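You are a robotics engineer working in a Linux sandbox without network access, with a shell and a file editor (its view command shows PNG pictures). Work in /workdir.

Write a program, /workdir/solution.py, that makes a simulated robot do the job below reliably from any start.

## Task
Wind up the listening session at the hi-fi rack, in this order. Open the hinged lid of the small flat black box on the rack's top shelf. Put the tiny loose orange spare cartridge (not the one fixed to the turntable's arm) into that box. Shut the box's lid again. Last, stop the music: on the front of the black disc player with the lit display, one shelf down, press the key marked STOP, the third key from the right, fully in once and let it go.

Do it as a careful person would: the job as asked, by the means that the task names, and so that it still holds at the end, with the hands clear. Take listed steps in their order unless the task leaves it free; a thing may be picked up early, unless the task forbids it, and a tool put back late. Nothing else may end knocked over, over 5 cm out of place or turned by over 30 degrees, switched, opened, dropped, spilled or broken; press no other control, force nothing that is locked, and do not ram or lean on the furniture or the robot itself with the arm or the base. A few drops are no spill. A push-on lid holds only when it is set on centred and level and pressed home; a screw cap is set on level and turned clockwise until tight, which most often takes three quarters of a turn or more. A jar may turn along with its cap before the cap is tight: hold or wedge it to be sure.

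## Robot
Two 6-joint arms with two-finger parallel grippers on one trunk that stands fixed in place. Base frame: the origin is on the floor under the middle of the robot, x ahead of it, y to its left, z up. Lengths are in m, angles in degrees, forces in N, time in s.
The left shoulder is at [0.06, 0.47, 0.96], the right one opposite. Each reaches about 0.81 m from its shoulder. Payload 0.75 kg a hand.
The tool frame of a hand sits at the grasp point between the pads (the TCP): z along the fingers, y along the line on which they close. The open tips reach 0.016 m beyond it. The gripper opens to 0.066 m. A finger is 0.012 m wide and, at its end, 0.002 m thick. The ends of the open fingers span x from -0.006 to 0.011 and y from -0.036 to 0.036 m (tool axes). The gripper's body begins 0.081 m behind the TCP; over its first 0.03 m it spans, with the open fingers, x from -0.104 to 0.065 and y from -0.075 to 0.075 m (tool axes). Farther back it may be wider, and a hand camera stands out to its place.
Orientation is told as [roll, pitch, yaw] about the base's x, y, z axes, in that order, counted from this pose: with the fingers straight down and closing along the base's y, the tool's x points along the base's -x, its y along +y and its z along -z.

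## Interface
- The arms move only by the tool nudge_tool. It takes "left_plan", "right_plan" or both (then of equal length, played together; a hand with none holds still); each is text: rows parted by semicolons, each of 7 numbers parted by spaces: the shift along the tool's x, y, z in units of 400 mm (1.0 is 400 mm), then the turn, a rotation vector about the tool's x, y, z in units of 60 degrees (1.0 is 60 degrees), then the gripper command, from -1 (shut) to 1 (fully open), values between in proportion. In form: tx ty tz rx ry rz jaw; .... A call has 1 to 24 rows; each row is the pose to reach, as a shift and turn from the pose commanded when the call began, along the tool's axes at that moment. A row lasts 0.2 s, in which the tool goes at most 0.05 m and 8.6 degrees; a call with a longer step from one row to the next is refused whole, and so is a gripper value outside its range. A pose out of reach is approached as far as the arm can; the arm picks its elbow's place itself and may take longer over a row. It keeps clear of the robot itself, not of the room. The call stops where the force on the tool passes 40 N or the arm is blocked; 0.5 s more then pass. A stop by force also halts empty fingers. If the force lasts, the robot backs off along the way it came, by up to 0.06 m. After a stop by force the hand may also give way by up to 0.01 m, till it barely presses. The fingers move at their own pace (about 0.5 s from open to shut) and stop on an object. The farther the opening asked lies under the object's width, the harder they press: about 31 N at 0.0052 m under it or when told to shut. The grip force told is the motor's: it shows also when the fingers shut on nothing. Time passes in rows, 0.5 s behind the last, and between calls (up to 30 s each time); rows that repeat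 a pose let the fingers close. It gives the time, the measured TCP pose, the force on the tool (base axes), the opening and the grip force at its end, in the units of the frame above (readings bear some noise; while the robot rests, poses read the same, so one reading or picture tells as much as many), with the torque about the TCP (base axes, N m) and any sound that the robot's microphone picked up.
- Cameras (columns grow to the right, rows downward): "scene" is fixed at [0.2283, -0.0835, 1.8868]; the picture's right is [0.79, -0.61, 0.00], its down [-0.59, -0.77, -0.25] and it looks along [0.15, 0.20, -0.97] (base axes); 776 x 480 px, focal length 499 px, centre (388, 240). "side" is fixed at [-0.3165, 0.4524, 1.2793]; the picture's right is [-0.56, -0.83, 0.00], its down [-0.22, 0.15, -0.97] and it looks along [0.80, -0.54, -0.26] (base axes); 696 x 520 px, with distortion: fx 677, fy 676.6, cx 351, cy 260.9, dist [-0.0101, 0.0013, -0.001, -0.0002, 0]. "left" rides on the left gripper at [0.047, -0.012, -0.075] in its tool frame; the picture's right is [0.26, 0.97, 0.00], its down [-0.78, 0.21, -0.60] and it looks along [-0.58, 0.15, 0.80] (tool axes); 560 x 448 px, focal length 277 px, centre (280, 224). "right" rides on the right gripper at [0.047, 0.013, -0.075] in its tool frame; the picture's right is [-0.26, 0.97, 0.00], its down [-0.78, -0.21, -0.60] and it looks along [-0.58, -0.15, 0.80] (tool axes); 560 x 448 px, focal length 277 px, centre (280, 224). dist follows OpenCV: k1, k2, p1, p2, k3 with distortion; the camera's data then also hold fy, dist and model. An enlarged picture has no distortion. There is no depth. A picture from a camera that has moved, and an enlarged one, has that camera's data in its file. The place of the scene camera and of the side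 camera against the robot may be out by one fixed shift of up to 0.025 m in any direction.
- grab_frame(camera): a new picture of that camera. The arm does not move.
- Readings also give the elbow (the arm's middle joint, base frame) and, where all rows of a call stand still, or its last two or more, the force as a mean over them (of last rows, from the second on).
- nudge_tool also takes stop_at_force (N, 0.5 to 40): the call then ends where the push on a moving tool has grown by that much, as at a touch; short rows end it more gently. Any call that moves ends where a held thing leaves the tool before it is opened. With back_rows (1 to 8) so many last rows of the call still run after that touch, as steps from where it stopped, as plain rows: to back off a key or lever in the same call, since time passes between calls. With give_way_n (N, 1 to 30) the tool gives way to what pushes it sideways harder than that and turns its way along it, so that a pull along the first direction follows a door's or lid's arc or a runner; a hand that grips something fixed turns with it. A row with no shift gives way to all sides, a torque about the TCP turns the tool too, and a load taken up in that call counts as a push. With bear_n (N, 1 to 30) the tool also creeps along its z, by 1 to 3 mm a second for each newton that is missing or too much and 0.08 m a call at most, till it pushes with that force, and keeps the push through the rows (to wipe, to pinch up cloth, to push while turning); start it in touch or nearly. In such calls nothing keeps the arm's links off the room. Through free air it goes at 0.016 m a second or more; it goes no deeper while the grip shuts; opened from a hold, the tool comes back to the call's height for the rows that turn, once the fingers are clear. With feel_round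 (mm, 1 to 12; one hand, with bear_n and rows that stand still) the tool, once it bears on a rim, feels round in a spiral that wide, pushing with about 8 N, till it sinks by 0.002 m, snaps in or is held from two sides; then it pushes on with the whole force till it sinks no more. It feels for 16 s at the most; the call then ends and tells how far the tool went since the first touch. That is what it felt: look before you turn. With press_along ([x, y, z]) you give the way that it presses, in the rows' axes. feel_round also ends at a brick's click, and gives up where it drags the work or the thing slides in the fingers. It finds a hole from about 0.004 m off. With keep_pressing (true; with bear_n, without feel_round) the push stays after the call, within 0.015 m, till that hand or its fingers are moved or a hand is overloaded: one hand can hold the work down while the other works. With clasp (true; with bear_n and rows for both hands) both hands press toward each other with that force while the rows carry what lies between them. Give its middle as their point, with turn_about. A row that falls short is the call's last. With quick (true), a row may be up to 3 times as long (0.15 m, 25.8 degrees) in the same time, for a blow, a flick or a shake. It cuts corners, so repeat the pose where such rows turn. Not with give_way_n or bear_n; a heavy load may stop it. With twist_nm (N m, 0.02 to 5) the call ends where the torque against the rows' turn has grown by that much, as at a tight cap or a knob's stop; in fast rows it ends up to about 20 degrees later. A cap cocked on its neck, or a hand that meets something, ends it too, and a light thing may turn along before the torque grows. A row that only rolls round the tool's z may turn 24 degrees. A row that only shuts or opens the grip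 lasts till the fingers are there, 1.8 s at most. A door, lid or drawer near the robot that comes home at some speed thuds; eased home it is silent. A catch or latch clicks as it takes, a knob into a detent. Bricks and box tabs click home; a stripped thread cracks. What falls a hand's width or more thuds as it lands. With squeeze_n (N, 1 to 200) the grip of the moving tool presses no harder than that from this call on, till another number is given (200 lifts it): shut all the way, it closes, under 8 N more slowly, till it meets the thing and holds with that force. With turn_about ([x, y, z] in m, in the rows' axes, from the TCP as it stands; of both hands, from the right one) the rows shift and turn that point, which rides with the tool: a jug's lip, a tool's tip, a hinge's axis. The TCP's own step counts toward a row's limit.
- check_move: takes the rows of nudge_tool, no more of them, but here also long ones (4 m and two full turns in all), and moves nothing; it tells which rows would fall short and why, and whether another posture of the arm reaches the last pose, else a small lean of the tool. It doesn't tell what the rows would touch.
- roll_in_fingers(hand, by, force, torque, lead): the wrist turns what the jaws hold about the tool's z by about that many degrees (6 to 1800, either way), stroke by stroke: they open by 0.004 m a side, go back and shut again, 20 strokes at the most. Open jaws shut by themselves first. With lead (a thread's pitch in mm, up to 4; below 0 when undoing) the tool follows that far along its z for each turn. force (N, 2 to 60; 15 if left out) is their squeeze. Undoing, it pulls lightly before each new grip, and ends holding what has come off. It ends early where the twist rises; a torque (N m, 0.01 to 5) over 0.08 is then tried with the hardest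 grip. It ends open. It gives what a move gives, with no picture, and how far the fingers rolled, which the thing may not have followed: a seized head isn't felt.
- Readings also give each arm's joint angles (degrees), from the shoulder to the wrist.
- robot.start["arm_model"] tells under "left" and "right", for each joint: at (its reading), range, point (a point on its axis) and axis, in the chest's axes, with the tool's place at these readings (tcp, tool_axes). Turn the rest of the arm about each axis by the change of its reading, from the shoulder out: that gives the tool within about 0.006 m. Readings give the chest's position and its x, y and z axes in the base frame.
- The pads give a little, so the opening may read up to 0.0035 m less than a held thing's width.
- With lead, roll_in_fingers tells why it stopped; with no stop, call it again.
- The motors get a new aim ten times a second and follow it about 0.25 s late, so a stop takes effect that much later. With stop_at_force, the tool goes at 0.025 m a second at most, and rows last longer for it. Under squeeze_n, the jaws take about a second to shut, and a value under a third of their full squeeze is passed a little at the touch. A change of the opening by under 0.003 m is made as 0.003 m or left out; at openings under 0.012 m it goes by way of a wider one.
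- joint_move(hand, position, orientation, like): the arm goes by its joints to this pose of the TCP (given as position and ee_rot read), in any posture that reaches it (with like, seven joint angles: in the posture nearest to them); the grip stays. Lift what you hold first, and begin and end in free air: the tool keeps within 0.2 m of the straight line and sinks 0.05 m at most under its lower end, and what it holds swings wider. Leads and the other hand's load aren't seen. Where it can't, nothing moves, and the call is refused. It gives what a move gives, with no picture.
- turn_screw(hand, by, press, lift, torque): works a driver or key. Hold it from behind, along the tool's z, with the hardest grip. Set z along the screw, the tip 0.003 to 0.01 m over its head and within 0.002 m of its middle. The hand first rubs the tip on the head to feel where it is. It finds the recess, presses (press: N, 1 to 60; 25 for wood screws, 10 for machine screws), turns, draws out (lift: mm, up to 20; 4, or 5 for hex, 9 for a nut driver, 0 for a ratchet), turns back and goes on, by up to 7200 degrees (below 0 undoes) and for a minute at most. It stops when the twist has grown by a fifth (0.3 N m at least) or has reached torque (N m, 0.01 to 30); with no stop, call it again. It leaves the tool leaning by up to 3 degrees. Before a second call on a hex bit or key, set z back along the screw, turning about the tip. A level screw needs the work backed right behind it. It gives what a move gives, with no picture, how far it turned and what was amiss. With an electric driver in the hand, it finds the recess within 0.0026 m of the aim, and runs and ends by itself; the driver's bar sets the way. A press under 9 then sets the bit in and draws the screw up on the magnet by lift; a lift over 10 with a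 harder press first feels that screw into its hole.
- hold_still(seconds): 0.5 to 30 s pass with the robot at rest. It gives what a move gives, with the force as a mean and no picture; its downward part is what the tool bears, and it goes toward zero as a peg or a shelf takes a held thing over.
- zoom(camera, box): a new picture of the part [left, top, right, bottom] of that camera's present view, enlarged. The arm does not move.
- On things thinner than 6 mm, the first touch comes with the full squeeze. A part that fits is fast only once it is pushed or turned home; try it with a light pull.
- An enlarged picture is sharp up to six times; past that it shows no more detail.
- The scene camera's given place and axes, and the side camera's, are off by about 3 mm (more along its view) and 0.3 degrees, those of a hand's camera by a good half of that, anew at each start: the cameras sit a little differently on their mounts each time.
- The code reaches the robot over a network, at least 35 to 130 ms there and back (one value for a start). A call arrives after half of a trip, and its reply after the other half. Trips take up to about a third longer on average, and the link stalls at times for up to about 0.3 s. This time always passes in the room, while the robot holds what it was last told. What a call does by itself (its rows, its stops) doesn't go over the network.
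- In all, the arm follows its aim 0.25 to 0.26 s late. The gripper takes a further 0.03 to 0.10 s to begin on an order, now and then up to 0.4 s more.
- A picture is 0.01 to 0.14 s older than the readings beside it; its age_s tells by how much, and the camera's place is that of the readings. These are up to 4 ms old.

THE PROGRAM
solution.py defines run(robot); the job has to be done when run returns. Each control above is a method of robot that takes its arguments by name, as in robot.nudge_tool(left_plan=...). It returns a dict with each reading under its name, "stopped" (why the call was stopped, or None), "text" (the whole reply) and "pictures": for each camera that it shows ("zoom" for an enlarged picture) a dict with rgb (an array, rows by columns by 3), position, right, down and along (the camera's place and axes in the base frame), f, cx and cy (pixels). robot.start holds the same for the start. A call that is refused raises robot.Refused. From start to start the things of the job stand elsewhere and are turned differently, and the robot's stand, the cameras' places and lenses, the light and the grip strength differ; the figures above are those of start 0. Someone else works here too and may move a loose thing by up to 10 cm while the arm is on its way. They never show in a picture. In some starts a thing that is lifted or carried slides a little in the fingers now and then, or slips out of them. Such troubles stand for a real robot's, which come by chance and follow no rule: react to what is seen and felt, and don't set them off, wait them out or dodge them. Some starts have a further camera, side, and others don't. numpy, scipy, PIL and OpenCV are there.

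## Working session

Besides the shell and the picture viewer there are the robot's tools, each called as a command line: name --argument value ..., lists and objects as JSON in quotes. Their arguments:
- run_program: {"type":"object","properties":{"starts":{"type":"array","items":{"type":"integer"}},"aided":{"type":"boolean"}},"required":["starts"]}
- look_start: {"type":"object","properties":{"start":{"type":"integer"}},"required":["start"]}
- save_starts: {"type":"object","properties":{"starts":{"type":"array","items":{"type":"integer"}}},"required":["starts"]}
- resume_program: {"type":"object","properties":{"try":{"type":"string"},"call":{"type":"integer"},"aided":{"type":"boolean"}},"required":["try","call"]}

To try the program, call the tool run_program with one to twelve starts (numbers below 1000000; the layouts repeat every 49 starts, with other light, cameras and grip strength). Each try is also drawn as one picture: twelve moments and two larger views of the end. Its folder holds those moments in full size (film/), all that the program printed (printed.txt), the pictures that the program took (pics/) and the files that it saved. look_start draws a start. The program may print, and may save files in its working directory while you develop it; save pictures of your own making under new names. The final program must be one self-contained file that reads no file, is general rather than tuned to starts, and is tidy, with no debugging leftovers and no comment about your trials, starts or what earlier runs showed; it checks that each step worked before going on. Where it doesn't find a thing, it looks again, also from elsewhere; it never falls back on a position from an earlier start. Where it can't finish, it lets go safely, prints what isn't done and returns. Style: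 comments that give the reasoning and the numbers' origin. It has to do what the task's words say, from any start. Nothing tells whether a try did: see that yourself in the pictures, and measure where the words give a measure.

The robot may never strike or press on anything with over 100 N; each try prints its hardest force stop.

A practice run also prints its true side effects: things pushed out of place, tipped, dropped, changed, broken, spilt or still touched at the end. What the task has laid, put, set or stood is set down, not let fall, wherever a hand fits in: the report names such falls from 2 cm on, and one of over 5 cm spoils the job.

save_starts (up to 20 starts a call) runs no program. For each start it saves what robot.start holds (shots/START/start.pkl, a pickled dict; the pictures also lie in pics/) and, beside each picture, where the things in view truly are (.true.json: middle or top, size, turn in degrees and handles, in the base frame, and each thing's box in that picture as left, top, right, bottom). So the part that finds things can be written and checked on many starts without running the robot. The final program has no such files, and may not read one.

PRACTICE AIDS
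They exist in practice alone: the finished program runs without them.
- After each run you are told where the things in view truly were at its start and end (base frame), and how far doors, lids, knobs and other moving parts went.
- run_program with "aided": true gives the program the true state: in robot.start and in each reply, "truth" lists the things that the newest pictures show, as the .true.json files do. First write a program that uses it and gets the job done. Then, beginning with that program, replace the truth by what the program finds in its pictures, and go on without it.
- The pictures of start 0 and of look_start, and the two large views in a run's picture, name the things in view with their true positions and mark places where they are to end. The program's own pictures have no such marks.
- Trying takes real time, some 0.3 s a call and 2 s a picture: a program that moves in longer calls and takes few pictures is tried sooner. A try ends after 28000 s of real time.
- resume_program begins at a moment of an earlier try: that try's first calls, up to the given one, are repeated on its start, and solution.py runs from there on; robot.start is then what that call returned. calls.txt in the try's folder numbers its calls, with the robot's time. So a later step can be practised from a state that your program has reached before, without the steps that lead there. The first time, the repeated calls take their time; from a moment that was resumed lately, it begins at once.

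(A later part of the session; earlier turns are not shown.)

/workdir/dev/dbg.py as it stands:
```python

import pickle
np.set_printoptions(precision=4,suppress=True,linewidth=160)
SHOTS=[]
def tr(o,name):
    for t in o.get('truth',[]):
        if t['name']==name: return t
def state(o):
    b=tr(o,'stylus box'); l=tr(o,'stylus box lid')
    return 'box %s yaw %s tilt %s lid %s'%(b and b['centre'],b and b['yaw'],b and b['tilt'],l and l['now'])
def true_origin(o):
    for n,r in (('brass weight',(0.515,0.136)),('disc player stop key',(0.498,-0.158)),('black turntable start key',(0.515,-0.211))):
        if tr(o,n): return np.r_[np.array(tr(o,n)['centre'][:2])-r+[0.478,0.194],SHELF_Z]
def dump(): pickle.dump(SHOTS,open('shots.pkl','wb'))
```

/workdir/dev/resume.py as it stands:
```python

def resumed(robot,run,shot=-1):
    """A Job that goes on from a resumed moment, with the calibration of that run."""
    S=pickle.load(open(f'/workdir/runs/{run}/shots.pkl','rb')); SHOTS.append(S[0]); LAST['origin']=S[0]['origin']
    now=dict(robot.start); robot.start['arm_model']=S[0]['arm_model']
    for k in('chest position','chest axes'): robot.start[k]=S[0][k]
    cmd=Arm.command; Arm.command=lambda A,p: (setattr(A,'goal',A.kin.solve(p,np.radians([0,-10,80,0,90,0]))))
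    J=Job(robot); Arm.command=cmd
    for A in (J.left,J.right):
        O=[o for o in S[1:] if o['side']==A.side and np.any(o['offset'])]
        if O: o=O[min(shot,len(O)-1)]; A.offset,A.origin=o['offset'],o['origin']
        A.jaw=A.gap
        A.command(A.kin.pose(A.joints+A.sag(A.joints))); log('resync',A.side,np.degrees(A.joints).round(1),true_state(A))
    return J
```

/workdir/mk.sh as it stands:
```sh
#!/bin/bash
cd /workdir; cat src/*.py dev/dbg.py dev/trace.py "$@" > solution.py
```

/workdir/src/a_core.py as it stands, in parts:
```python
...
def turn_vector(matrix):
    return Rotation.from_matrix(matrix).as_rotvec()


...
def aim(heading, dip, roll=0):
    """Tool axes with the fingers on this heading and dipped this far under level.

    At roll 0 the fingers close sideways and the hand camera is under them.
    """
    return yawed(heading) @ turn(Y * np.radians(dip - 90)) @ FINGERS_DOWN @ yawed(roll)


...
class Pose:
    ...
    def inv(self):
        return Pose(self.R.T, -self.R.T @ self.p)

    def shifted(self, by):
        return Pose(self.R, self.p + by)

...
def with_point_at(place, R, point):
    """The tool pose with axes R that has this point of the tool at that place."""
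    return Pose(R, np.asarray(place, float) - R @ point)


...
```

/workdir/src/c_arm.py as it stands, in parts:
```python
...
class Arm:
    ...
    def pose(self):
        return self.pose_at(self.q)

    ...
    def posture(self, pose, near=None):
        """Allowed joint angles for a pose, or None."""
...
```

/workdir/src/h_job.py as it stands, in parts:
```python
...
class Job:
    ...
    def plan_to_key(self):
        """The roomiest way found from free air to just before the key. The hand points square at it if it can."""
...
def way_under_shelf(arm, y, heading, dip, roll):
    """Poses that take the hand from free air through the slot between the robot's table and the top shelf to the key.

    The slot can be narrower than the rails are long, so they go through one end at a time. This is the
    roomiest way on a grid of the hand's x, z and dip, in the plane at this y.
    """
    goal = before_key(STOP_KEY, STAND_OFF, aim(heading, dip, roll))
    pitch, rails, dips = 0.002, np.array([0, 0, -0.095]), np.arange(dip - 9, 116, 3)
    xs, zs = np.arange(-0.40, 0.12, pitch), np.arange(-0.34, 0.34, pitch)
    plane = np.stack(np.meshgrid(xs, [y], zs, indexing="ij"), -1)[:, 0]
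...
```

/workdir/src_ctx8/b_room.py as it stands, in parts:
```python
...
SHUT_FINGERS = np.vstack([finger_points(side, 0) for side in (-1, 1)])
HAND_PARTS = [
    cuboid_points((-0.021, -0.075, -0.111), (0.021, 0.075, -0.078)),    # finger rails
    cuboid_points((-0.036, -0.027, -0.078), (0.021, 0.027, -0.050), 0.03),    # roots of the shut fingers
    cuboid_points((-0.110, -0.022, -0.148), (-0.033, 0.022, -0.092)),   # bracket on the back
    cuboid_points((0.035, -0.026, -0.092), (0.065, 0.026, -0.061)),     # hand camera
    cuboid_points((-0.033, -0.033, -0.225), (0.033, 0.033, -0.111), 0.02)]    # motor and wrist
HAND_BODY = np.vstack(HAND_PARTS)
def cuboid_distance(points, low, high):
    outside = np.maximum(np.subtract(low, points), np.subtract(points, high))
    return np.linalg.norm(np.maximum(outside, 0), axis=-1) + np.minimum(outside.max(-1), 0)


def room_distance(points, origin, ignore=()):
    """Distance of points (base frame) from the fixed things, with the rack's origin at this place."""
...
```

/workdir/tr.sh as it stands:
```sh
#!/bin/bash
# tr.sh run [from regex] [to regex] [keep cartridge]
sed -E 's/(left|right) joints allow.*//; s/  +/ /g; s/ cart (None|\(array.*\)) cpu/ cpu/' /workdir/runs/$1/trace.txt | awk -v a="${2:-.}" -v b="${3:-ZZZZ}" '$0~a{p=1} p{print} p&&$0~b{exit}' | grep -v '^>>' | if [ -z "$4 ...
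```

```bash
cd /workdir; cp -r src src_ctx11; sed -i '/^    view\.fit = /d; /^    view\.lid = /d; /^    view\.fits = /d' src/*.py; awk 'length>120{print FILENAME":"FNR": "$0}' src/*.py; cat src/*.py > /tmp/s.py; python3 -m pyflakes /tmp/s.py 2>&1 | head; grep -n -i -E "start [0-9]|trial|tried|earlier|debug|print\(" /tmp/s.py
```

```text
src/h_job.py:188:                 way += [(np.array([self.lane[(first + i) % 2], LANE_Y, 0]), angle * (i + 1) / passes) for i in range(passes)]
src/h_job.py:287:         arm.slide([edgewise(x, BOX_LONG + 0.007, z, 35, gap) for z in (0.019, RIM_Z + 0.011)], step=0.006)    # over the wall
src/h_job.py:545:         """Where the slot is tight the hand may jam on its way up, so it then rests under the shelf, touching nothing."""
src/h_job.py:616:                 slants.append((min(arm.clearance(q, fingers=False), 0.022) - 1e-4 * (5 * angles[0] + angles[1]), angles))
python3.13: No module named pyflakes
629:def fit_print(view, pattern, frame, pitch):
672:    fits = [fit_print(view, LABEL, plane @ Pose(yawed(angle + end), place), 0.0005)
733:        tried = best + np.stack(grid, -1).reshape(-1, 3)
734:        R = Rotation.from_euler("z", tried[:, 2:], degrees=True).as_matrix()
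735:        fit = edge_fit(view, RIM_EDGES, R, tried * [1, 1, 0], sigma)
736:        best = tried[fit.argmax()]
823:    _, frame, _ = fit_print(view, pattern, frame @ Pose(np.eye(3), np.array([u - 50, 30 - v, 0]) * pitch), pitch)
1605:            print(f"Stopped, as {trouble}. Not done: {'; '.join(name for name, _ in steps[i:])}.")
1607:    print("Done.")
```

```bash
cd /workdir; grep -l leant runs/0[4-7]*/trace.txt; grep -h -B2 -A2 leant runs/060_start70/trace.txt | sed -E 's/\| box [-0-9 ]*y[-0-9]* t[0-9]+ lid [-0-9.]+//; s/ \| c [-0-9 ]*y[-0-9]* t[0-9]+//' | cut -c1-260; cat runs/0[4-7]*/trace.txt | grep -o -i -E "(slip|left the|slid)[a-z ]{0,30}" | sort | uniq -c
```

```text
runs/045_start5/trace.txt
runs/049_start5/trace.txt
runs/057_start67/trace.txt
runs/060_start70/trace.txt
thread:1363      r n4  t327 tip -130 -237 -142 h177 d79 g0 f -6 -11 5  
thread:1363      r n4  t328 tip -123 -236 -144 h179 d74 g0 f -6 -11 4  
thread:1363      r n6  t330 tip -97 -237 -150 h-179 d81 g0 f -1 4 -2  the right wrist leant on something, up to 7 N
thread:1363      r n6  t332 tip -91 -235 -148 h176 d83 g0 f 0 0 1  STOP out of reach 
thread:1363      r n7  t333 tip -93 -236 -148 h178 d82 g0 f 0 0 0  STOP out of reach 
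thread:1363      r n7  t335 tip -81 -234 -148 h177 d84 g0 f -1 3 4  the right wrist leant on something, up to 17 N
thread:1363      r n6  t337 tip -60 -237 -167 h-2 d86 g0 f -1 -1 7  the right wrist leant on something, up to 29 N
thread:1363      r n5  t339 tip -35 -239 -178 h1 d77 g0 f 2 3 5  
thread:1363      r n5  t340 tip -15 -238 -189 h0 d67 g0 f 1 1 5  
```

```bash
cd /workdir; grep -h -o -E "(the (left|right) [a-z ]* leant[^|]{0,120}|hardest press[^|]{0,100})" runs/*/trace.txt runs/*/printed.txt 2>/dev/null | sed -E 's/(left|right) joints allow.*//' | cut -c1-170 | sort | uniq -c | sort -rn | head -24; for r in 049_start5 057_start67; do ./tr.sh $r 'press_sto:' | grep -E -B1 'leant|STOP' | sed -E 's/\| box [-0-9 ]*y[-0-9]* t[0-9]+ lid [-0-9.]+//' | cut -c1-170; grep 'CAL right' runs/$r/trace.txt; done; grep 'CAL right' runs/060_start70/trace.txt
```

```text
     12 hardest press of base, trunk or arm so far: 33 N stops so far: 16, the hardest at 40 N
      3 the right wrist leant on something, up to 17 N
      2 the right wrist leant on something, up to 7 N
      2 the right wrist leant on something, up to 33 N hardest press of base, trunk or arm so far: 33 N stops so far: 16, the hardest at 40 N
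      2 the right wrist leant on something, up to 10 N
      1 the right wrist leant on something, up to 8 N hardest press of base, trunk or arm so far: 52 N stops so far: 4, the hardest at 45 N
      1 the right wrist leant on something, up to 6 N
      1 the right wrist leant on something, up to 54 N hardest press of base, trunk or arm so far: 52 N stops so far: 1
      1 the right wrist leant on something, up to 5 N stops so far: 2, the hardest at 45 N
      1 the right wrist leant on something, up to 5 N
      1 the right wrist leant on something, up to 4 N stops so far: 1, the hardest at 40 N
      1 the right wrist leant on something, up to 33 N hardest press of base, trunk or arm so far: 52 N stops so far: 2, the hardest at 45 N
      1 the right wrist leant on something, up to 29 N hardest press of base, trunk or arm so far: 52 N stops so far: 3, the hardest at 45 N
      1 the right wrist leant on something, up to 29 N
      1 the right wrist leant on something, up to 27 N
      1 the right wrist leant on something, up to 26 N
      1 the right wrist leant on something, up to 23 N
      1 the right wrist leant on something, up to 22 N
      1 the right wrist leant on something, up to 18 N stops so far: 1, the hardest at 40 N
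      1 the right wrist leant on something, up to 16 N
      1 the right wrist leant on something, up to 13 N stops so far: 1, the hardest at 40 N
      1 the right wrist leant on something, up to 13 N
      1 the right wrist leant on something, up to 10 N stops so far: 1
      1 hardest press of base, trunk or arm so far: 52 N stops so far: 9, the hardest at 48 N
CAL right 6 [ 0.72  0.    0.   -2.19  1.23 -1.14] [-5.5 -3.  -3.5] 0.25312783205144995
CAL right 6 [ 0.71  0.06  0.06 -2.11  0.96  2.37] [-4.5  4.  -5. ] 0.2066071285236068
CAL right 6 [-0.17 -0.   -0.    0.56  0.55  0.99] [-5.   0.5 -3. ] 0.2503372888325802
```

```bash
cd /workdir; grep -m1 -A1 -E '^press_stop:.* r n' runs/060_start70/trace.txt | cut -c1-80; awk '$2>300 && $2<312' runs/060_start70/calls.txt; cat > dev/p73.py <<'EOF'
def check(A,poses):
    back=A.commanded.inv()
    nums=[[*(back@p.p)/0.4,*np.degrees(turn_vector(back.R@p.R))/60,-1] for p in poses]
    return A.robot.check_move(right_plan='; '.join(' '.join('%.5f'%v for v in r) for r in nums))
def tdist(P):
    return min((cuboid_distance(P@part,(-1,-0.6,0.772),(0.178,0.6,0.836)).min(),i) for i,part in enumerate(HAND_PARTS+[SHUT_FINGERS]))
def run(robot):
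    J=resumed(robot,'060_start70'); A=J.right; way=J.plan_to_key(); roll=90*np.sign(way[-1].R[0,1]); rails=np.array([0,0,-0.095])
    print('roll',roll,aim(0,58,roll)[:,0].round(1),way[-1].R[:,0].round(1),'origin',A.origin,np.degrees(A.offset))
    for w in way:
        z=w.R[:,2]; q=A.posture(w); c=A.kin.pose(q-A.offset)
        if -0.1<(w@rails)[2]<0.02: print((w@rails*1000).round(),'dip %.0f'%np.degrees(np.arctan2(-z[2],z[0])),'table %.1f read %.1f'%(tdist(w.shifted(A.origin))[0]*1000,tdist(c)[0]*1000),'shelf %.1f'%(1000*min(room_distance(w@HAND_BODY+A.origin,A.origin,["robot's table"]))))
    first=True
    for dip in (80,90,100):
        for z in (0.83,0.80):
            xs=np.arange(0.275,0.245,-0.0015)
            P=[with_point_at([x,-0.095,z],aim(0,dip,roll),rails) for x in xs]
            o=check(A,[with_point_at([0.275,-0.095,1.05],aim(0,dip,roll),rails)]+P)
            print(dip,z,[round(tdist(p)[0]*1000,1) for p in P[:1]],o['text'][:330 if first else 130].replace('\n',' | ')); first=False
EOF
./mk.sh dev/resume.py dev/p73.py
```

```text
press_stop:1347  r n25 t308 tip -84 -244 91 h0 d73 g0 f 1 -2 2 | box 7 45 13 y3 
thread:1363      r n5  t310 tip -85 -239 75 h1 d72 g0 f 1 1 6 | box 7 45 13 y3 t
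138 307.3 s nudge_tool
139 308.1 s nudge_tool
140 309.7 s nudge_tool
141 311.5 s nudge_tool
```

resume_program --try "060_start70" --call 139 --aided true

```text
start 70: the program ran to its end; ended at 318 s after 8 calls; force stops 0; side effects: none; picture: runs/074_start70/film.png
truly, at the start (base frame, m): stylus box lid middle [0.329, 0.195, 0.916], turned to -0.0 degrees (shut 0.0, open 105.0); spare cartridge middle [0.304, -0.172, 0.893], turned -166.0 degrees; stylus box middle [0.33, 0.195, 0.899], turned -90.0 degrees; disc player stop key middle [0.348, -0.208, 0.701], slid to -0.0 (shut 0.0, open 0.002); brass weight middle [0.365, 0.086, 0.986], turned -90.0 degrees; black turntable start key middle [0.365, -0.261, 0.98], slid to -0.0 (shut 0.0, open 0.002); black turntable speed key middle [0.365, -0.221, 0.98], slid to -0.0 (shut 0.0, open 0.002); black turntable cue lever middle [0.582, -0.276, 0.985], turned to -0.0 degrees (shut 0.0, open 50.0); record middle [0.54, -0.046, 0.995], turned -90.0 degrees; black turntable platter middle [0.54, -0.046, 0.981], turned to -0.0 degrees (shut 0.0, open 360.0); turntable lid middle [0.521, -0.096, 1.028], turned to -0.0 degrees (shut 0.0, open 75.0); fir cone middle [0.401, -0.828, 0.967], turned -96.0 degrees; black turntable arm tube middle [0.636, -0.246, 1.022], turned to -0.1 degrees (shut 0.0, open 14.0); fir cone middle [0.39, -0.015, 0.791], turned -86.0 degrees; black turntable tonearm middle [0.643, -0.246, 1.016], turned to -0.0 degrees (shut 0.0, open 51.0); black turntable middle [0.527, -0.096, 0.952], turned -90.0 degrees
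truly, at the end (base frame, m): stylus box lid middle [0.334, 0.189, 0.916], turned to -0.0 degrees (shut 0.0, open 105.0); spare cartridge middle [0.323, 0.198, 0.899], turned -27.0 degrees; stylus box middle [0.335, 0.189, 0.899], turned -87.0 degrees; disc player stop key middle [0.348, -0.208, 0.701], slid to -0.0 (shut 0.0, open 0.002); black turntable speed key middle [0.365, -0.221, 0.98], slid to -0.0 (shut 0.0, open 0.002); black turntable start key middle [0.365, -0.261, 0.98], slid to -0.0 (shut 0.0, open 0.002); brass weight middle [0.365, 0.086, 0.986], turned -90.0 degrees; fir cone middle [0.39, -0.015, 0.791], turned -86.0 degrees; fir cone middle [0.4, -0.19, 0.789], turned -88.0 degrees; turntable lid middle [0.521, -0.096, 1.028], turned to -0.0 degrees (shut 0.0, open 75.0); black turntable middle [0.527, -0.096, 0.952], turned -90.0 degrees; record middle [0.54, -0.046, 0.995], turned -90.0 degrees; black turntable platter middle [0.54, -0.046, 0.981], turned to 0.0 degrees (shut 0.0, open 360.0); disc player open key middle [0.348, -0.08, 0.701], slid to -0.0 (shut 0.0, open 0.002); disc player play key middle [0.348, -0.13, 0.701], slid to -0.0 (shut 0.0, open 0.002); disc player pause key middle [0.348, -0.17, 0.701], slid to -0.0 (shut 0.0, open 0.002)
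truly, parts that move: stylus box lid turns from 0 (shut) to 105 (open) degrees: -0 at the start, -0 to 90 on the way, -0 at the end; disc player stop key slides from 0 (shut) to 2 (open) mm: -0 at the start, -0 to -0 on the way, -0 at the end; black turntable start key slides from 0 (shut) to 2 (open) mm: -0 at the start, -0 to -0 on the way, -0 at the end; black turntable speed key slides from 0 (shut) to 2 (open) mm: -0 at the start, -0 to -0 on the way, -0 at the end; black turntable cue lever turns from 0 (shut) to 50 (open) degrees: -0 at the start, -0 to -0 on the way, -0 at the end; black turntable platter turns from 0 (shut) to 360 (open) degrees: -0 at the start, -0 to -0 on the way, 0 at the end; turntable lid turns from 0 (shut) to 75 (open) degrees: -0 at the start, -0 to -0 on the way, -0 at the end; black turntable arm tube turns from 0 (shut) to 14 (open) degrees: -0.1 at the start, -0.1 to -0.1 on the way, -0.1 at the end
 4.9
[-113. -238.  -20.] dip 90 table 4.7 read 4.0 shelf 4.2
[-112. -238.  -25.] dip 94 table 2.9 read 2.3 shelf 2.3
[-111. -238.  -28.] dip 97 table 1.8 read 1.3 shelf -0.0
[-107. -238.  -31.] dip 101 table 2.5 read 2.1 shelf 3.3
[-103. -238.  -32.] dip 104 table 5.4 read 5.0 shelf 8.0
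[ -97. -238.  -33.] dip 106 table 9.4 read 8.8 shelf 8.4
[ -91. -238.  -35.] dip 106 table 9.9 read 9.0 shelf 10.3
[ -86. -238.  -37.] dip 105 table 9.1 read 7.8 shelf 8.1
[ -81. -238.  -38.] dip 102 table 5.5 read 4.5 shelf 5.8
[ -75. -238.  -38.] dip 99 table 3.6 read 2.3 shelf 2.2
[ -70. -238.  -39.] dip 96 table -1.6 read -2.0 shelf -0.8
[ -68. -238.  -43.] dip 92 table 1.1 read 0.7 shelf -0.8
[ -68. -238.  -50.] dip 91 table 1.8 read 1.4 shelf -0.1
[ -67. -238.  -54.] dip 87 table 3.0 read 2.3 shelf 1.2
[ -65. -238.  -58.] dip 82 table 3.1 read 2.2 shelf 2.6
[ -64. -238.  -63.] dip 81 table 4.1 read 3.2 shelf 2.6
[ -63. -238.  -68.] dip 77 table 4.9 read 3.9 shelf 4.3
[ -62. -238.  -72.] dip 73 table 6.6 read 5.4 shelf 6.6
[ -61. -238.  -77.] dip 70 table 8.4 read 7.1 shelf 9.4
[ -60. -238.  -83.] dip 68 table 9.5 read 8.1 shelf 13.5
[ -60. -238.  -88.] dip 64 table 10.7 read 9.1 shelf 14.0
[ -61. -238.  -93.] dip 60 table 12.2 read 10.7 shelf 15.4
[ -63. -238.  -94.] dip 56 table 11.7 read 11.1 shelf 13.1
[ -64. -238.  -95.] dip 55 table 8.8 read 8.6 shelf 12.5
[ -64. -352.  -95.] dip 55 table 8.8 read 8.6 shelf 12.5
80 0.83 [np.float64(20.4)] right hand would fall short: row 20, 21, 22 (row 20: the arm would meet the robot's body; short by 0.004 m and 0.0 degrees; no clear posture reaches the last pose from here; it does with the tool turned by [-10.0, 11.0, -2.0] degrees about the base axes)
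80 0.8 [np.float64(20.4)] right hand would fall short: row 20, 21, 22 (row 20: the arm would meet the robot's body; short by 0.004 m and 0.0 degrees; no cle
90 0.83 [np.float64(22.0)] right hand would fall short: row 19, 20, 21, 22 (row 19: the arm would meet the robot's body; short by 0.004 m and 0.0 degrees; no
90 0.8 [np.float64(22.0)] right hand would fall short: row 19, 20, 21, 22 (row 19: the arm would meet the robot's body; short by 0.004 m and 0.0 degrees; no
100 0.83 [np.float64(20.2)] right hand would fall short: row 18, 19, 20, 21, 22 (row 18: the arm would meet the robot's body; short by 0.005 m and 0.0 degrees
100 0.8 [np.float64(20.2)] right hand would fall short: row 18, 19, 20, 21, 22 (row 18: the arm would meet the robot's body; short by 0.005 m and 0.0 degrees
```

```bash
cd /workdir; head -c 2500 runs/074_start70/printed.txt | head -32
```

```text
roll -90.0 [-0. -1. -0.] [-0. -1. -0.] origin [0.323  0.1445 0.883 ] [-0.1674 -0.0048 -0.0048  0.5573  0.5522  0.9922]
[-116. -238.   14.] dip 73 table 19.1 read 18.2 shelf 20.3
[-116. -238.    6.] dip 73 table 14.8 read 14.5 shelf 12.8
[-116. -238.    1.] dip 77 table 12.9 read 11.8 shelf 5.1
[-116. -238.   -4.] dip 82 table 8.8 read 7.9 shelf 5.2
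[-115. -238.  -10.] dip 84 table 7.5 read 6.7 shelf 4.9
[-114. -238.  -15.] dip 87 table 5.9 read 5.2 shelf 4.9
[-113. -238.  -20.] dip 90 table 4.7 read 4.0 shelf 4.2
[-112. -238.  -25.] dip 94 table 2.9 read 2.3 shelf 2.3
[-111. -238.  -28.] dip 97 table 1.8 read 1.3 shelf -0.0
[-107. -238.  -31.] dip 101 table 2.5 read 2.1 shelf 3.3
[-103. -238.  -32.] dip 104 table 5.4 read 5.0 shelf 8.0
[ -97. -238.  -33.] dip 106 table 9.4 read 8.8 shelf 8.4
[ -91. -238.  -35.] dip 106 table 9.9 read 9.0 shelf 10.3
[ -86. -238.  -37.] dip 105 table 9.1 read 7.8 shelf 8.1
[ -81. -238.  -38.] dip 102 table 5.5 read 4.5 shelf 5.8
[ -75. -238.  -38.] dip 99 table 3.6 read 2.3 shelf 2.2
[ -70. -238.  -39.] dip 96 table -1.6 read -2.0 shelf -0.8
[ -68. -238.  -43.] dip 92 table 1.1 read 0.7 shelf -0.8
[ -68. -238.  -50.] dip 91 table 1.8 read 1.4 shelf -0.1
[ -67. -238.  -54.] dip 87 table 3.0 read 2.3 shelf 1.2
[ -65. -238.  -58.] dip 82 table 3.1 read 2.2 shelf 2.6
[ -64. -238.  -63.] dip 81 table 4.1 read 3.2 shelf 2.6
[ -63. -238.  -68.] dip 77 table 4.9 read 3.9 shelf 4.3
[ -62. -238.  -72.] dip 73 table 6.6 read 5.4 shelf 6.6
[ -61. -238.  -77.] dip 70 table 8.4 read 7.1 shelf 9.4
[ -60. -238.  -83.] dip 68 table 9.5 read 8.1 shelf 13.5
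[ -60. -238.  -88.] dip 64 table 10.7 read 9.1 shelf 14.0
[ -61. -238.  -93.] dip 60 table 12.2 read 10.7 shelf 15.4
[ -63. -238.  -94.] dip 56 table 11.7 read 11.1 shelf 13.1
[ -64. -238.  -95.] dip 55 table 8.8 read 8.6 shelf 12.5
[ -64. -352.  -95.] dip 55 table 8.8 read 8.6 shelf 12.5
```

```bash
cd /workdir; cat > dev/p73.py <<'EOF'
import re
def check(A,poses,jaw=-1):
    back=A.commanded.inv()
    nums=[[*(back@p.p)/0.4,*np.degrees(turn_vector(back.R@p.R))/60,jaw] for p in poses]
    return A.robot.check_move(right_plan='; '.join(' '.join('%.5f'%v for v in r) for r in nums))
def tdist(P):
    return min((cuboid_distance(P@part,(-1,-0.6,0.772),(0.178,0.6,0.836)).min(),i) for i,part in enumerate(HAND_PARTS+[SHUT_FINGERS]))
def limit(A,R,z):
    rails=np.array([0,0,-0.095]); x0=0.30
    for step in (0.004,0.0005):
        xs=x0-step*np.arange(23 if step>.001 else 12)
        o=check(A,[with_point_at([0.31,-0.095,1.05],R,rails)]+[with_point_at([x,-0.095,z],R,rails) for x in xs])
        m=re.search(r'row (\d+):',o['text'])
        if not m: return None
        x=xs[int(m.group(1))-2]; x0=x+0.005
    return '%.1f(%.1f)'%((x-0.178)*1000,1000*tdist(with_point_at([x,-0.095,z],R,rails))[0])
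def run(robot):
    J=resumed(robot,'060_start70'); A=J.right
    for z in (0.80,0.845):
        print(z,*['%d:%s'%(r,limit(A,aim(0,90,-90+r),z)) for r in range(-60,61,10)])
    print('z',*['%d:%s'%(z*1000,limit(A,aim(0,90,-90),z)) for z in (.835,.84,.845,.85,.855,.86,.865)])
EOF
./mk.sh dev/resume.py dev/p73.py
```

```text
(no output)
```

resume_program --try "060_start70" --call 139 --aided false

```text
start 70: the program ran to its end; ended at 315 s after 66 calls; force stops 0; side effects: none; picture: runs/075_start70/film.png
truly, at the start (base frame, m): stylus box lid middle [0.329, 0.195, 0.916], turned to -0.0 degrees (shut 0.0, open 105.0); spare cartridge middle [0.304, -0.172, 0.893], turned -166.0 degrees; stylus box middle [0.33, 0.195, 0.899], turned -90.0 degrees; disc player stop key middle [0.348, -0.208, 0.701], slid to -0.0 (shut 0.0, open 0.002); brass weight middle [0.365, 0.086, 0.986], turned -90.0 degrees; black turntable start key middle [0.365, -0.261, 0.98], slid to -0.0 (shut 0.0, open 0.002); black turntable speed key middle [0.365, -0.221, 0.98], slid to -0.0 (shut 0.0, open 0.002); black turntable cue lever middle [0.582, -0.276, 0.985], turned to -0.0 degrees (shut 0.0, open 50.0); record middle [0.54, -0.046, 0.995], turned -90.0 degrees; black turntable platter middle [0.54, -0.046, 0.981], turned to -0.0 degrees (shut 0.0, open 360.0); turntable lid middle [0.521, -0.096, 1.028], turned to -0.0 degrees (shut 0.0, open 75.0); fir cone middle [0.401, -0.828, 0.967], turned -96.0 degrees; black turntable arm tube middle [0.636, -0.246, 1.022], turned to -0.1 degrees (shut 0.0, open 14.0); fir cone middle [0.39, -0.015, 0.791], turned -86.0 degrees; black turntable tonearm middle [0.643, -0.246, 1.016], turned to -0.0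 degrees (shut 0.0, open 51.0); black turntable middle [0.527, -0.096, 0.952], turned -90.0 degrees
truly, at the end (base frame, m): stylus box lid middle [0.334, 0.189, 0.916], turned to -0.0 degrees (shut 0.0, open 105.0); stylus box middle [0.335, 0.189, 0.899], turned -87.0 degrees; disc player stop key middle [0.348, -0.208, 0.701], slid to -0.0 (shut 0.0, open 0.002); black turntable speed key middle [0.365, -0.221, 0.98], slid to -0.0 (shut 0.0, open 0.002); black turntable start key middle [0.365, -0.261, 0.98], slid to -0.0 (shut 0.0, open 0.002); brass weight middle [0.365, 0.086, 0.986], turned -90.0 degrees; fir cone middle [0.39, -0.015, 0.791], turned -86.0 degrees; fir cone middle [0.4, -0.19, 0.789], turned -88.0 degrees; turntable lid middle [0.521, -0.096, 1.028], turned to -0.0 degrees (shut 0.0, open 75.0); black turntable middle [0.527, -0.096, 0.952], turned -90.0 degrees; record middle [0.54, -0.046, 0.995], turned -90.0 degrees; black turntable platter middle [0.54, -0.046, 0.981], turned to 0.0 degrees (shut 0.0, open 360.0); disc player open key middle [0.348, -0.08, 0.701], slid to -0.0 (shut 0.0, open 0.002); disc player play key middle [0.348, -0.13, 0.701], slid to -0.0 (shut 0.0, open 0.002); disc player pause key middle [0.348, -0.17, 0.701], slid to -0.0 (shut 0.0, open 0.002); disc player back key middle [0.348, -0.248, 0.701], slid to -0.0 (shut 0.0, open 0.002)
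truly, parts that move: stylus box lid turns from 0 (shut) to 105 (open) degrees: -0 at the start, -0 to -0 on the way, -0 at the end; disc player stop key slides from 0 (shut) to 2 (open) mm: -0 at the start, -0 to -0 on the way, -0 at the end; black turntable start key slides from 0 (shut) to 2 (open) mm: -0 at the start, -0 to -0 on the way, -0 at the end; black turntable speed key slides from 0 (shut) to 2 (open) mm: -0 at the start, -0 to -0 on the way, -0 at the end; black turntable cue lever turns from 0 (shut) to 50 (open) degrees: -0 at the start, -0 to -0 on the way, -0 at the end; black turntable platter turns from 0 (shut) to 360 (open) degrees: -0 at the start, -0 to -0 on the way, 0 at the end; turntable lid turns from 0 (shut) to 75 (open) degrees: -0 at the start, -0 to -0 on the way, -0 at the end; black turntable arm tube turns from 0 (shut) to 14 (open) degrees: -0.1 at the start, -0.1 to -0.1 on the way, -0.1 at the end
0.8 -60:107.0(0.7) -50:95.5(-2.9) -40:87.0(-0.6) -30:75.0(-0.5) -20:74.0(-3.7) -10:73.5(-4.0) 0:72.5(-2.5) 10:75.0(-2.5) 20:75.0(-2.7) 30:71.0(-4.5) 40:64.0(-7.0) 50:59.0(-7.5) 60:63.0(-6.3)
0.845 -60:51.0(-4.7) -50:58.5(-5.8) -40:67.0(-4.0) -30:70.0(-5.5) -20:75.0(-2.7) -10:75.0(-2.5) 0:72.5(-2.5) 10:75.0(-2.5) 20:72.5(-5.2) 30:71.0(-4.5) 40:63.5(-7.5) 50:59.0(-7.5) 60:59.0(-10.3)
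z 835:73.5(-1.5) 840:72.5(-2.5) 845:72.5(-2.5) 850:72.5(-2.5) 855:72.0(2.0) 860:None 865:None
```

```bash
cd /workdir; for r in 049_start5 057_start67; do echo $r; grep -E 'leant|STOP' runs/$r/trace.txt | grep -E '^(thread|back_out|press_)' | sed -E 's/\| box [-0-9 ]*y[-0-9]* t[0-9]+ lid [-0-9.]+//; s/ \| c [-0-9 ]*y[-0-9]* t[0-9]+//; s/  +/ /g; s/(left|right) joints allow.*//' | cut -c1-130; t=$(grep -m1 -E '^press_stop:.* r n' runs/$r/trace.txt | grep -o ' t[0-9]* tip' | tr -dc 0-9); awk -v t=$t '$2>t-1 && $2<t+1' runs/$r/calls.txt; done
```

```text
049_start5
thread:1257 r n6 t326 tip -95 -240 -147 h-179 d81 g0 f 6 14 -2 the right wrist leant on something, up to 4 N stops so far: 1, the 
137 304.7 s nudge_tool
057_start67
thread:1362 r n7 t326 tip -100 -236 -147 h-179 d80 g0 f -11 -12 6 the right wrist leant on something, up to 16 N
thread:1362 r n6 t328 tip -97 -236 -147 h-178 d81 g0 f -1 -4 0 STOP stopped in row 3 (right hand): the arm was blocked (hand on th
thread:1362 r n7 t330 tip -86 -235 -146 h172 d84 g0 f 2 8 0 the right wrist leant on something, up to 10 N stops so far: 1
135 303.1 s nudge_tool
136 303.9 s nudge_tool
```

```bash
cd /workdir && ls; wc -l src/*.py; cat mk.sh sm.sh; ls runs | tail -5
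```

```text
dev
fk.sh
lib_dev.py
mk.sh
pics
runs
shots
sm.sh
solution.py
src
src_ctx11
src_ctx8
src_old
start0
tl.sh
tp.sh
tr.sh
  126 src/a_core.py
   69 src/b_room.py
  245 src/c_arm.py
   56 src/d_view.py
   89 src/e_survey.py
  163 src/f_box.py
   78 src/g_things.py
  781 src/h_job.py
 1607 total
#!/bin/bash
cd /workdir; cat src/*.py dev/dbg.py dev/trace.py "$@" > solution.py
#!/bin/bash
# sm.sh NNN : one-line summaries of the steps of a batch
for d in /workdir/runs/$1_*; do echo "== $(basename $d) $(grep -o 'CAL left.*\]' $d/trace.txt | grep -o '\[[^[]*$') $(tail -1 $d/printed.txt | cut -c1-100)"
python3 - $d <<'PY'
import sys,re
L=open(sys.argv[1]+'/trace.txt').read().split('\n'); out=[]; last=''
for i,l in enumerate(L):
    m=re.search(r'box (-?\d+) (-?\d+) \d+ y(-?\d+) t(\d+) lid (-?[\d.]+)',l)
    if m: last=m
    if 'STOP stopped' in l or 'leant' in l: out.append('!'+l.split(':')[0][:8]+('(lean %s)'%re.search(r'up to (\d+)',l).group(1) if 'leant' in l and re.search(r'up to (\d+)',l) else ''))
    if l.startswith('FAILED'): out.append('!!'+l)
    if l.startswith('<<'):
        w=l.split(); n=w[1]
        if n=='hover_over_box': out.append('h(%s,%s,%s)'%last.group(1,2,3) if last else 'h')
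        elif n=='crack_lid': out.append('crack %d/%s'%(float(w[2])*1000,last.group(5)))
        elif n in('get_under_lid','pick','press_key'): out.append(n[:9]+('+' if w[2]=='True' else '-'))
        elif n in('raise_lid','lower_lid','press_lid'): out.append('%s(%s,%s,%d)'%(n[:5],last.group(1),last.group(2),float(last.group(5))))
        elif n in('seek_cartridge','plan_relay','seek_box','carry'): out.append(n)
print(*out)
PY
done
071_start65
072_start64
073_start65
074_start70
075_start70
```

```bash
cd /workdir && cat src/a_core.py src/b_room.py
```

```text
from contextlib import suppress
from itertools import product

import cv2
import numpy as np
from scipy.optimize import least_squares
from scipy.sparse import coo_matrix
from scipy.sparse.csgraph import dijkstra
from scipy.spatial.transform import Rotation

# ---------------------------------------------------------------- geometry

X, Y, Z = np.eye(3)
FINGERS_DOWN = np.diag([-1.0, 1.0, -1.0])    # the tool's axes at roll = pitch = yaw = 0


class Failed(Exception):
    """A step could not be done."""


def turn(vector):
    return Rotation.from_rotvec(vector).as_matrix()


def turn_vector(matrix):
    return Rotation.from_matrix(matrix).as_rotvec()


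def yawed(degrees):
    return turn(Z * np.radians(degrees))


def wrap(degrees):
    return (degrees + 180) % 360 - 180


def aim(heading, dip, roll=0):
    """Tool axes with the fingers on this heading and dipped this far under level.

    At roll 0 the fingers close sideways and the hand camera is under them.
    """
    return yawed(heading) @ turn(Y * np.radians(dip - 90)) @ FINGERS_DOWN @ yawed(roll)


def nearest_rotation(matrix):
    u, _, v = np.linalg.svd(matrix)
    return u @ v


class Pose:
    """Axes R and origin p; pose @ x carries points or poses out of this frame."""

    def __init__(self, R, p):
        self.R, self.p = np.array(R, float), np.array(p, float)

    def __matmul__(self, other):
        if isinstance(other, Pose):
            return Pose(self.R @ other.R, self.R @ other.p + self.p)
        return np.asarray(other, float) @ self.R.T + self.p

    def inv(self):
        return Pose(self.R.T, -self.R.T @ self.p)

    def shifted(self, by):
        return Pose(self.R, self.p + by)

    def toward(self, other, share):
        step = turn_vector(self.R.T @ other.R) * share
        return Pose(self.R @ turn(step), self.p + (other.p - self.p) * share)

    def apart(self, other):
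        """Distance (m) and angle (degrees) to another pose."""
        angle = np.linalg.norm(turn_vector(self.R.T @ other.R))
        return np.linalg.norm(other.p - self.p), np.degrees(angle)

    @property
    def yaw(self):
        return np.degrees(np.arctan2(self.R[1, 0], self.R[0, 0]))


def with_point_at(place, R, point):
    """The tool pose with axes R that has this point of the tool at that place."""
    return Pose(R, np.asarray(place, float) - R @ point)


class Kinematics:
    """The six turning joints of one arm, from robot.start["arm_model"]."""

    def __init__(self, start, side):
        model = start["arm_model"][side]
        self.used = np.flatnonzero(np.linalg.norm(model["axis"], axis=1) > 0.5)
        chest = Pose(nearest_rotation(np.array(start["chest axes"]).T), start["chest position"])
        self.zero = np.radians(model["at"])[self.used]
        self.low, self.high = np.radians(model["range"])[self.used].T
        self.point = chest @ np.array(model["point"])[self.used]
        axis = np.array(model["axis"])[self.used] @ chest.R.T
        self.axis = axis / np.linalg.norm(axis, axis=1, keepdims=True)
        self.cross = np.array([np.cross(np.eye(3), a) for a in self.axis])
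        self.tool = chest @ Pose(nearest_rotation(np.array(model["tool_axes"]).T), model["tcp"])

    def chain(self, q):
        """Tool axes, tool place, joint places and joint axes for joint angles (..., 6)."""
        angle = (np.asarray(q) - self.zero)[..., None, None]
        steps = np.eye(3) + np.sin(angle) * self.cross + (1 - np.cos(angle)) * (self.cross @ self.cross)
        R, place, places, axes = np.eye(3), self.point[0], [], []
        for i, end in enumerate([*self.point[1:], self.tool.p]):
            R = R @ steps[..., i, :, :]
            places.append(np.broadcast_to(place, R.shape[:-1]))
            axes.append(R @ self.axis[i])
            place = place + R @ (end - self.point[i])
        return R @ self.tool.R, place, np.stack(places, -2), np.stack(axes, -2)

    def pose(self, q):
        return Pose(*self.chain(q)[:2])

    def solve(self, pose, q):
        """Joint angles for a pose, by damped Newton steps from q; None if there are none."""
        for _ in range(40):
            R, p, places, axes = self.chain(q)
            error = np.r_[pose.p - p, turn_vector(pose.R @ R.T)]
            if np.abs(error).max() < 1e-5:
                return q
            jacobian = np.c_[np.cross(axes, p - places), axes].T
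            step = jacobian.T @ np.linalg.solve(jacobian @ jacobian.T + 1e-6 * np.eye(6), error)
            q = q + step * min(1, 0.4 / np.abs(step).max())
        return None


# ---------------------------------------------------------------- the hand and the room
# All sizes were measured in camera pictures. The rack's frame has its origin on the top
# shelf under the turntable's front left corner, x toward the wall and y to the left.

SHELF_Z = 0.886            # the top shelf over the floor
SHELF_LEFT = 0.105         # its left edge
SHELF_RIGHT = -0.586
SHELF_MIDDLE = -0.24       # where its front edge is hollowed out most
COVER_Z = 0.158            # top of the turntable's clear cover
OPEN = 0.066               # the gripper's full opening
TIP_Z = 0.016              # fingertips beyond the TCP


def shelf_front(y):
    """x of the shelves' hollow front edge."""
    return np.interp(np.abs(y - SHELF_MIDDLE), [0, 0.10, 0.20, 0.25, 0.30, 0.35],
                     [-0.033, -0.038, -0.057, -0.077, -0.102, -0.102])


def cuboid_points(low, high, pitch=0.015):
    grid = np.meshgrid(*[np.linspace(a, b, int(np.ceil((b - a) / pitch)) + 1)
                         for a, b in zip(low, high)], indexing="ij")
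    points = np.stack(grid, -1).reshape(-1, 3)
    return points[(np.isclose(points, low) | np.isclose(points, high)).any(1)]


def finger_points(side, gap):
    """Outline of a finger: 13 x 2 mm at its tip, tapering out to 57 x 27 mm at its root."""
    return np.array([[x, side * (gap / 2 + y), TIP_Z - back]
                     for back in np.linspace(0, 0.066, 7)
                     for x in (-0.005 - 0.47 * back, 0.008 + 0.2 * back)
                     for y in (0, 0.002 + 0.38 * back)])


SHUT_FINGERS = np.vstack([finger_points(side, 0) for side in (-1, 1)])
HAND_PARTS = [
    cuboid_points((-0.021, -0.075, -0.111), (0.021, 0.075, -0.078)),    # finger rails
    cuboid_points((-0.036, -0.027, -0.078), (0.021, 0.027, -0.050), 0.03),    # roots of the shut fingers
    cuboid_points((-0.110, -0.022, -0.148), (-0.033, 0.022, -0.092)),   # bracket on the back
    cuboid_points((0.035, -0.026, -0.092), (0.065, 0.026, -0.061)),     # hand camera
    cuboid_points((-0.033, -0.033, -0.225), (0.033, 0.033, -0.111), 0.02)]    # motor and wrist
HAND_BODY = np.vstack(HAND_PARTS)


def cuboid_distance(points, low, high):
    outside = np.maximum(np.subtract(low, points), np.subtract(points, high))
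    return np.linalg.norm(np.maximum(outside, 0), axis=-1) + np.minimum(outside.max(-1), 0)


def room_distance(points, origin, ignore=()):
    """Distance of points (base frame) from the fixed things, with the rack's origin at this place."""
    local = points - origin
    x, y, z = np.moveaxis(local, -1, 0)
    plan = np.maximum(shelf_front(y) - x, np.maximum(y - SHELF_LEFT, SHELF_RIGHT - y))
    level = np.minimum(np.abs(z + 0.013) - 0.013, z + 0.225)    # top shelf; all from the next one down
    parts = {
        "shelf": np.hypot(np.maximum(plan, 0), np.maximum(level, 0)) + np.minimum(np.maximum(plan, level), 0),
        "pillars": np.hypot(np.hypot(x + 0.055, np.abs(y - SHELF_MIDDLE) - 0.30), np.maximum(z + 0.04, 0)) - 0.036,
        "turntable's feet": cuboid_distance(local, (0.032, -0.448, 0), (0.37, -0.032, 0.033)),
        "plinth": cuboid_distance(local, (0, -0.48, 0.033), (0.40, 0, 0.080)),
        "cover": cuboid_distance(local, (0.0105, -0.4725, 0.080), (0.40, -0.0075, COVER_Z)),
        "player": cuboid_distance(local, (0.020, -0.46, -0.23), (0.36, -0.02, -0.118)),
        "fir cones on it": cuboid_distance(local, (0.04, -0.46, -0.118), (0.36, -0.02, -0.06)),
        "left speaker": cuboid_distance(local, (-0.12, 0.58, -1), (0.4, 1.1, 0.25)),
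        "right speaker": cuboid_distance(local, (-0.07, -1.3, -1), (0.4, -0.86, 0.11)),
        "robot's table": cuboid_distance(points, (-1, -0.6, 0.772), (0.178, 0.6, 0.836))}
    return np.min([d for name, d in parts.items() if name not in ignore], axis=0)
```

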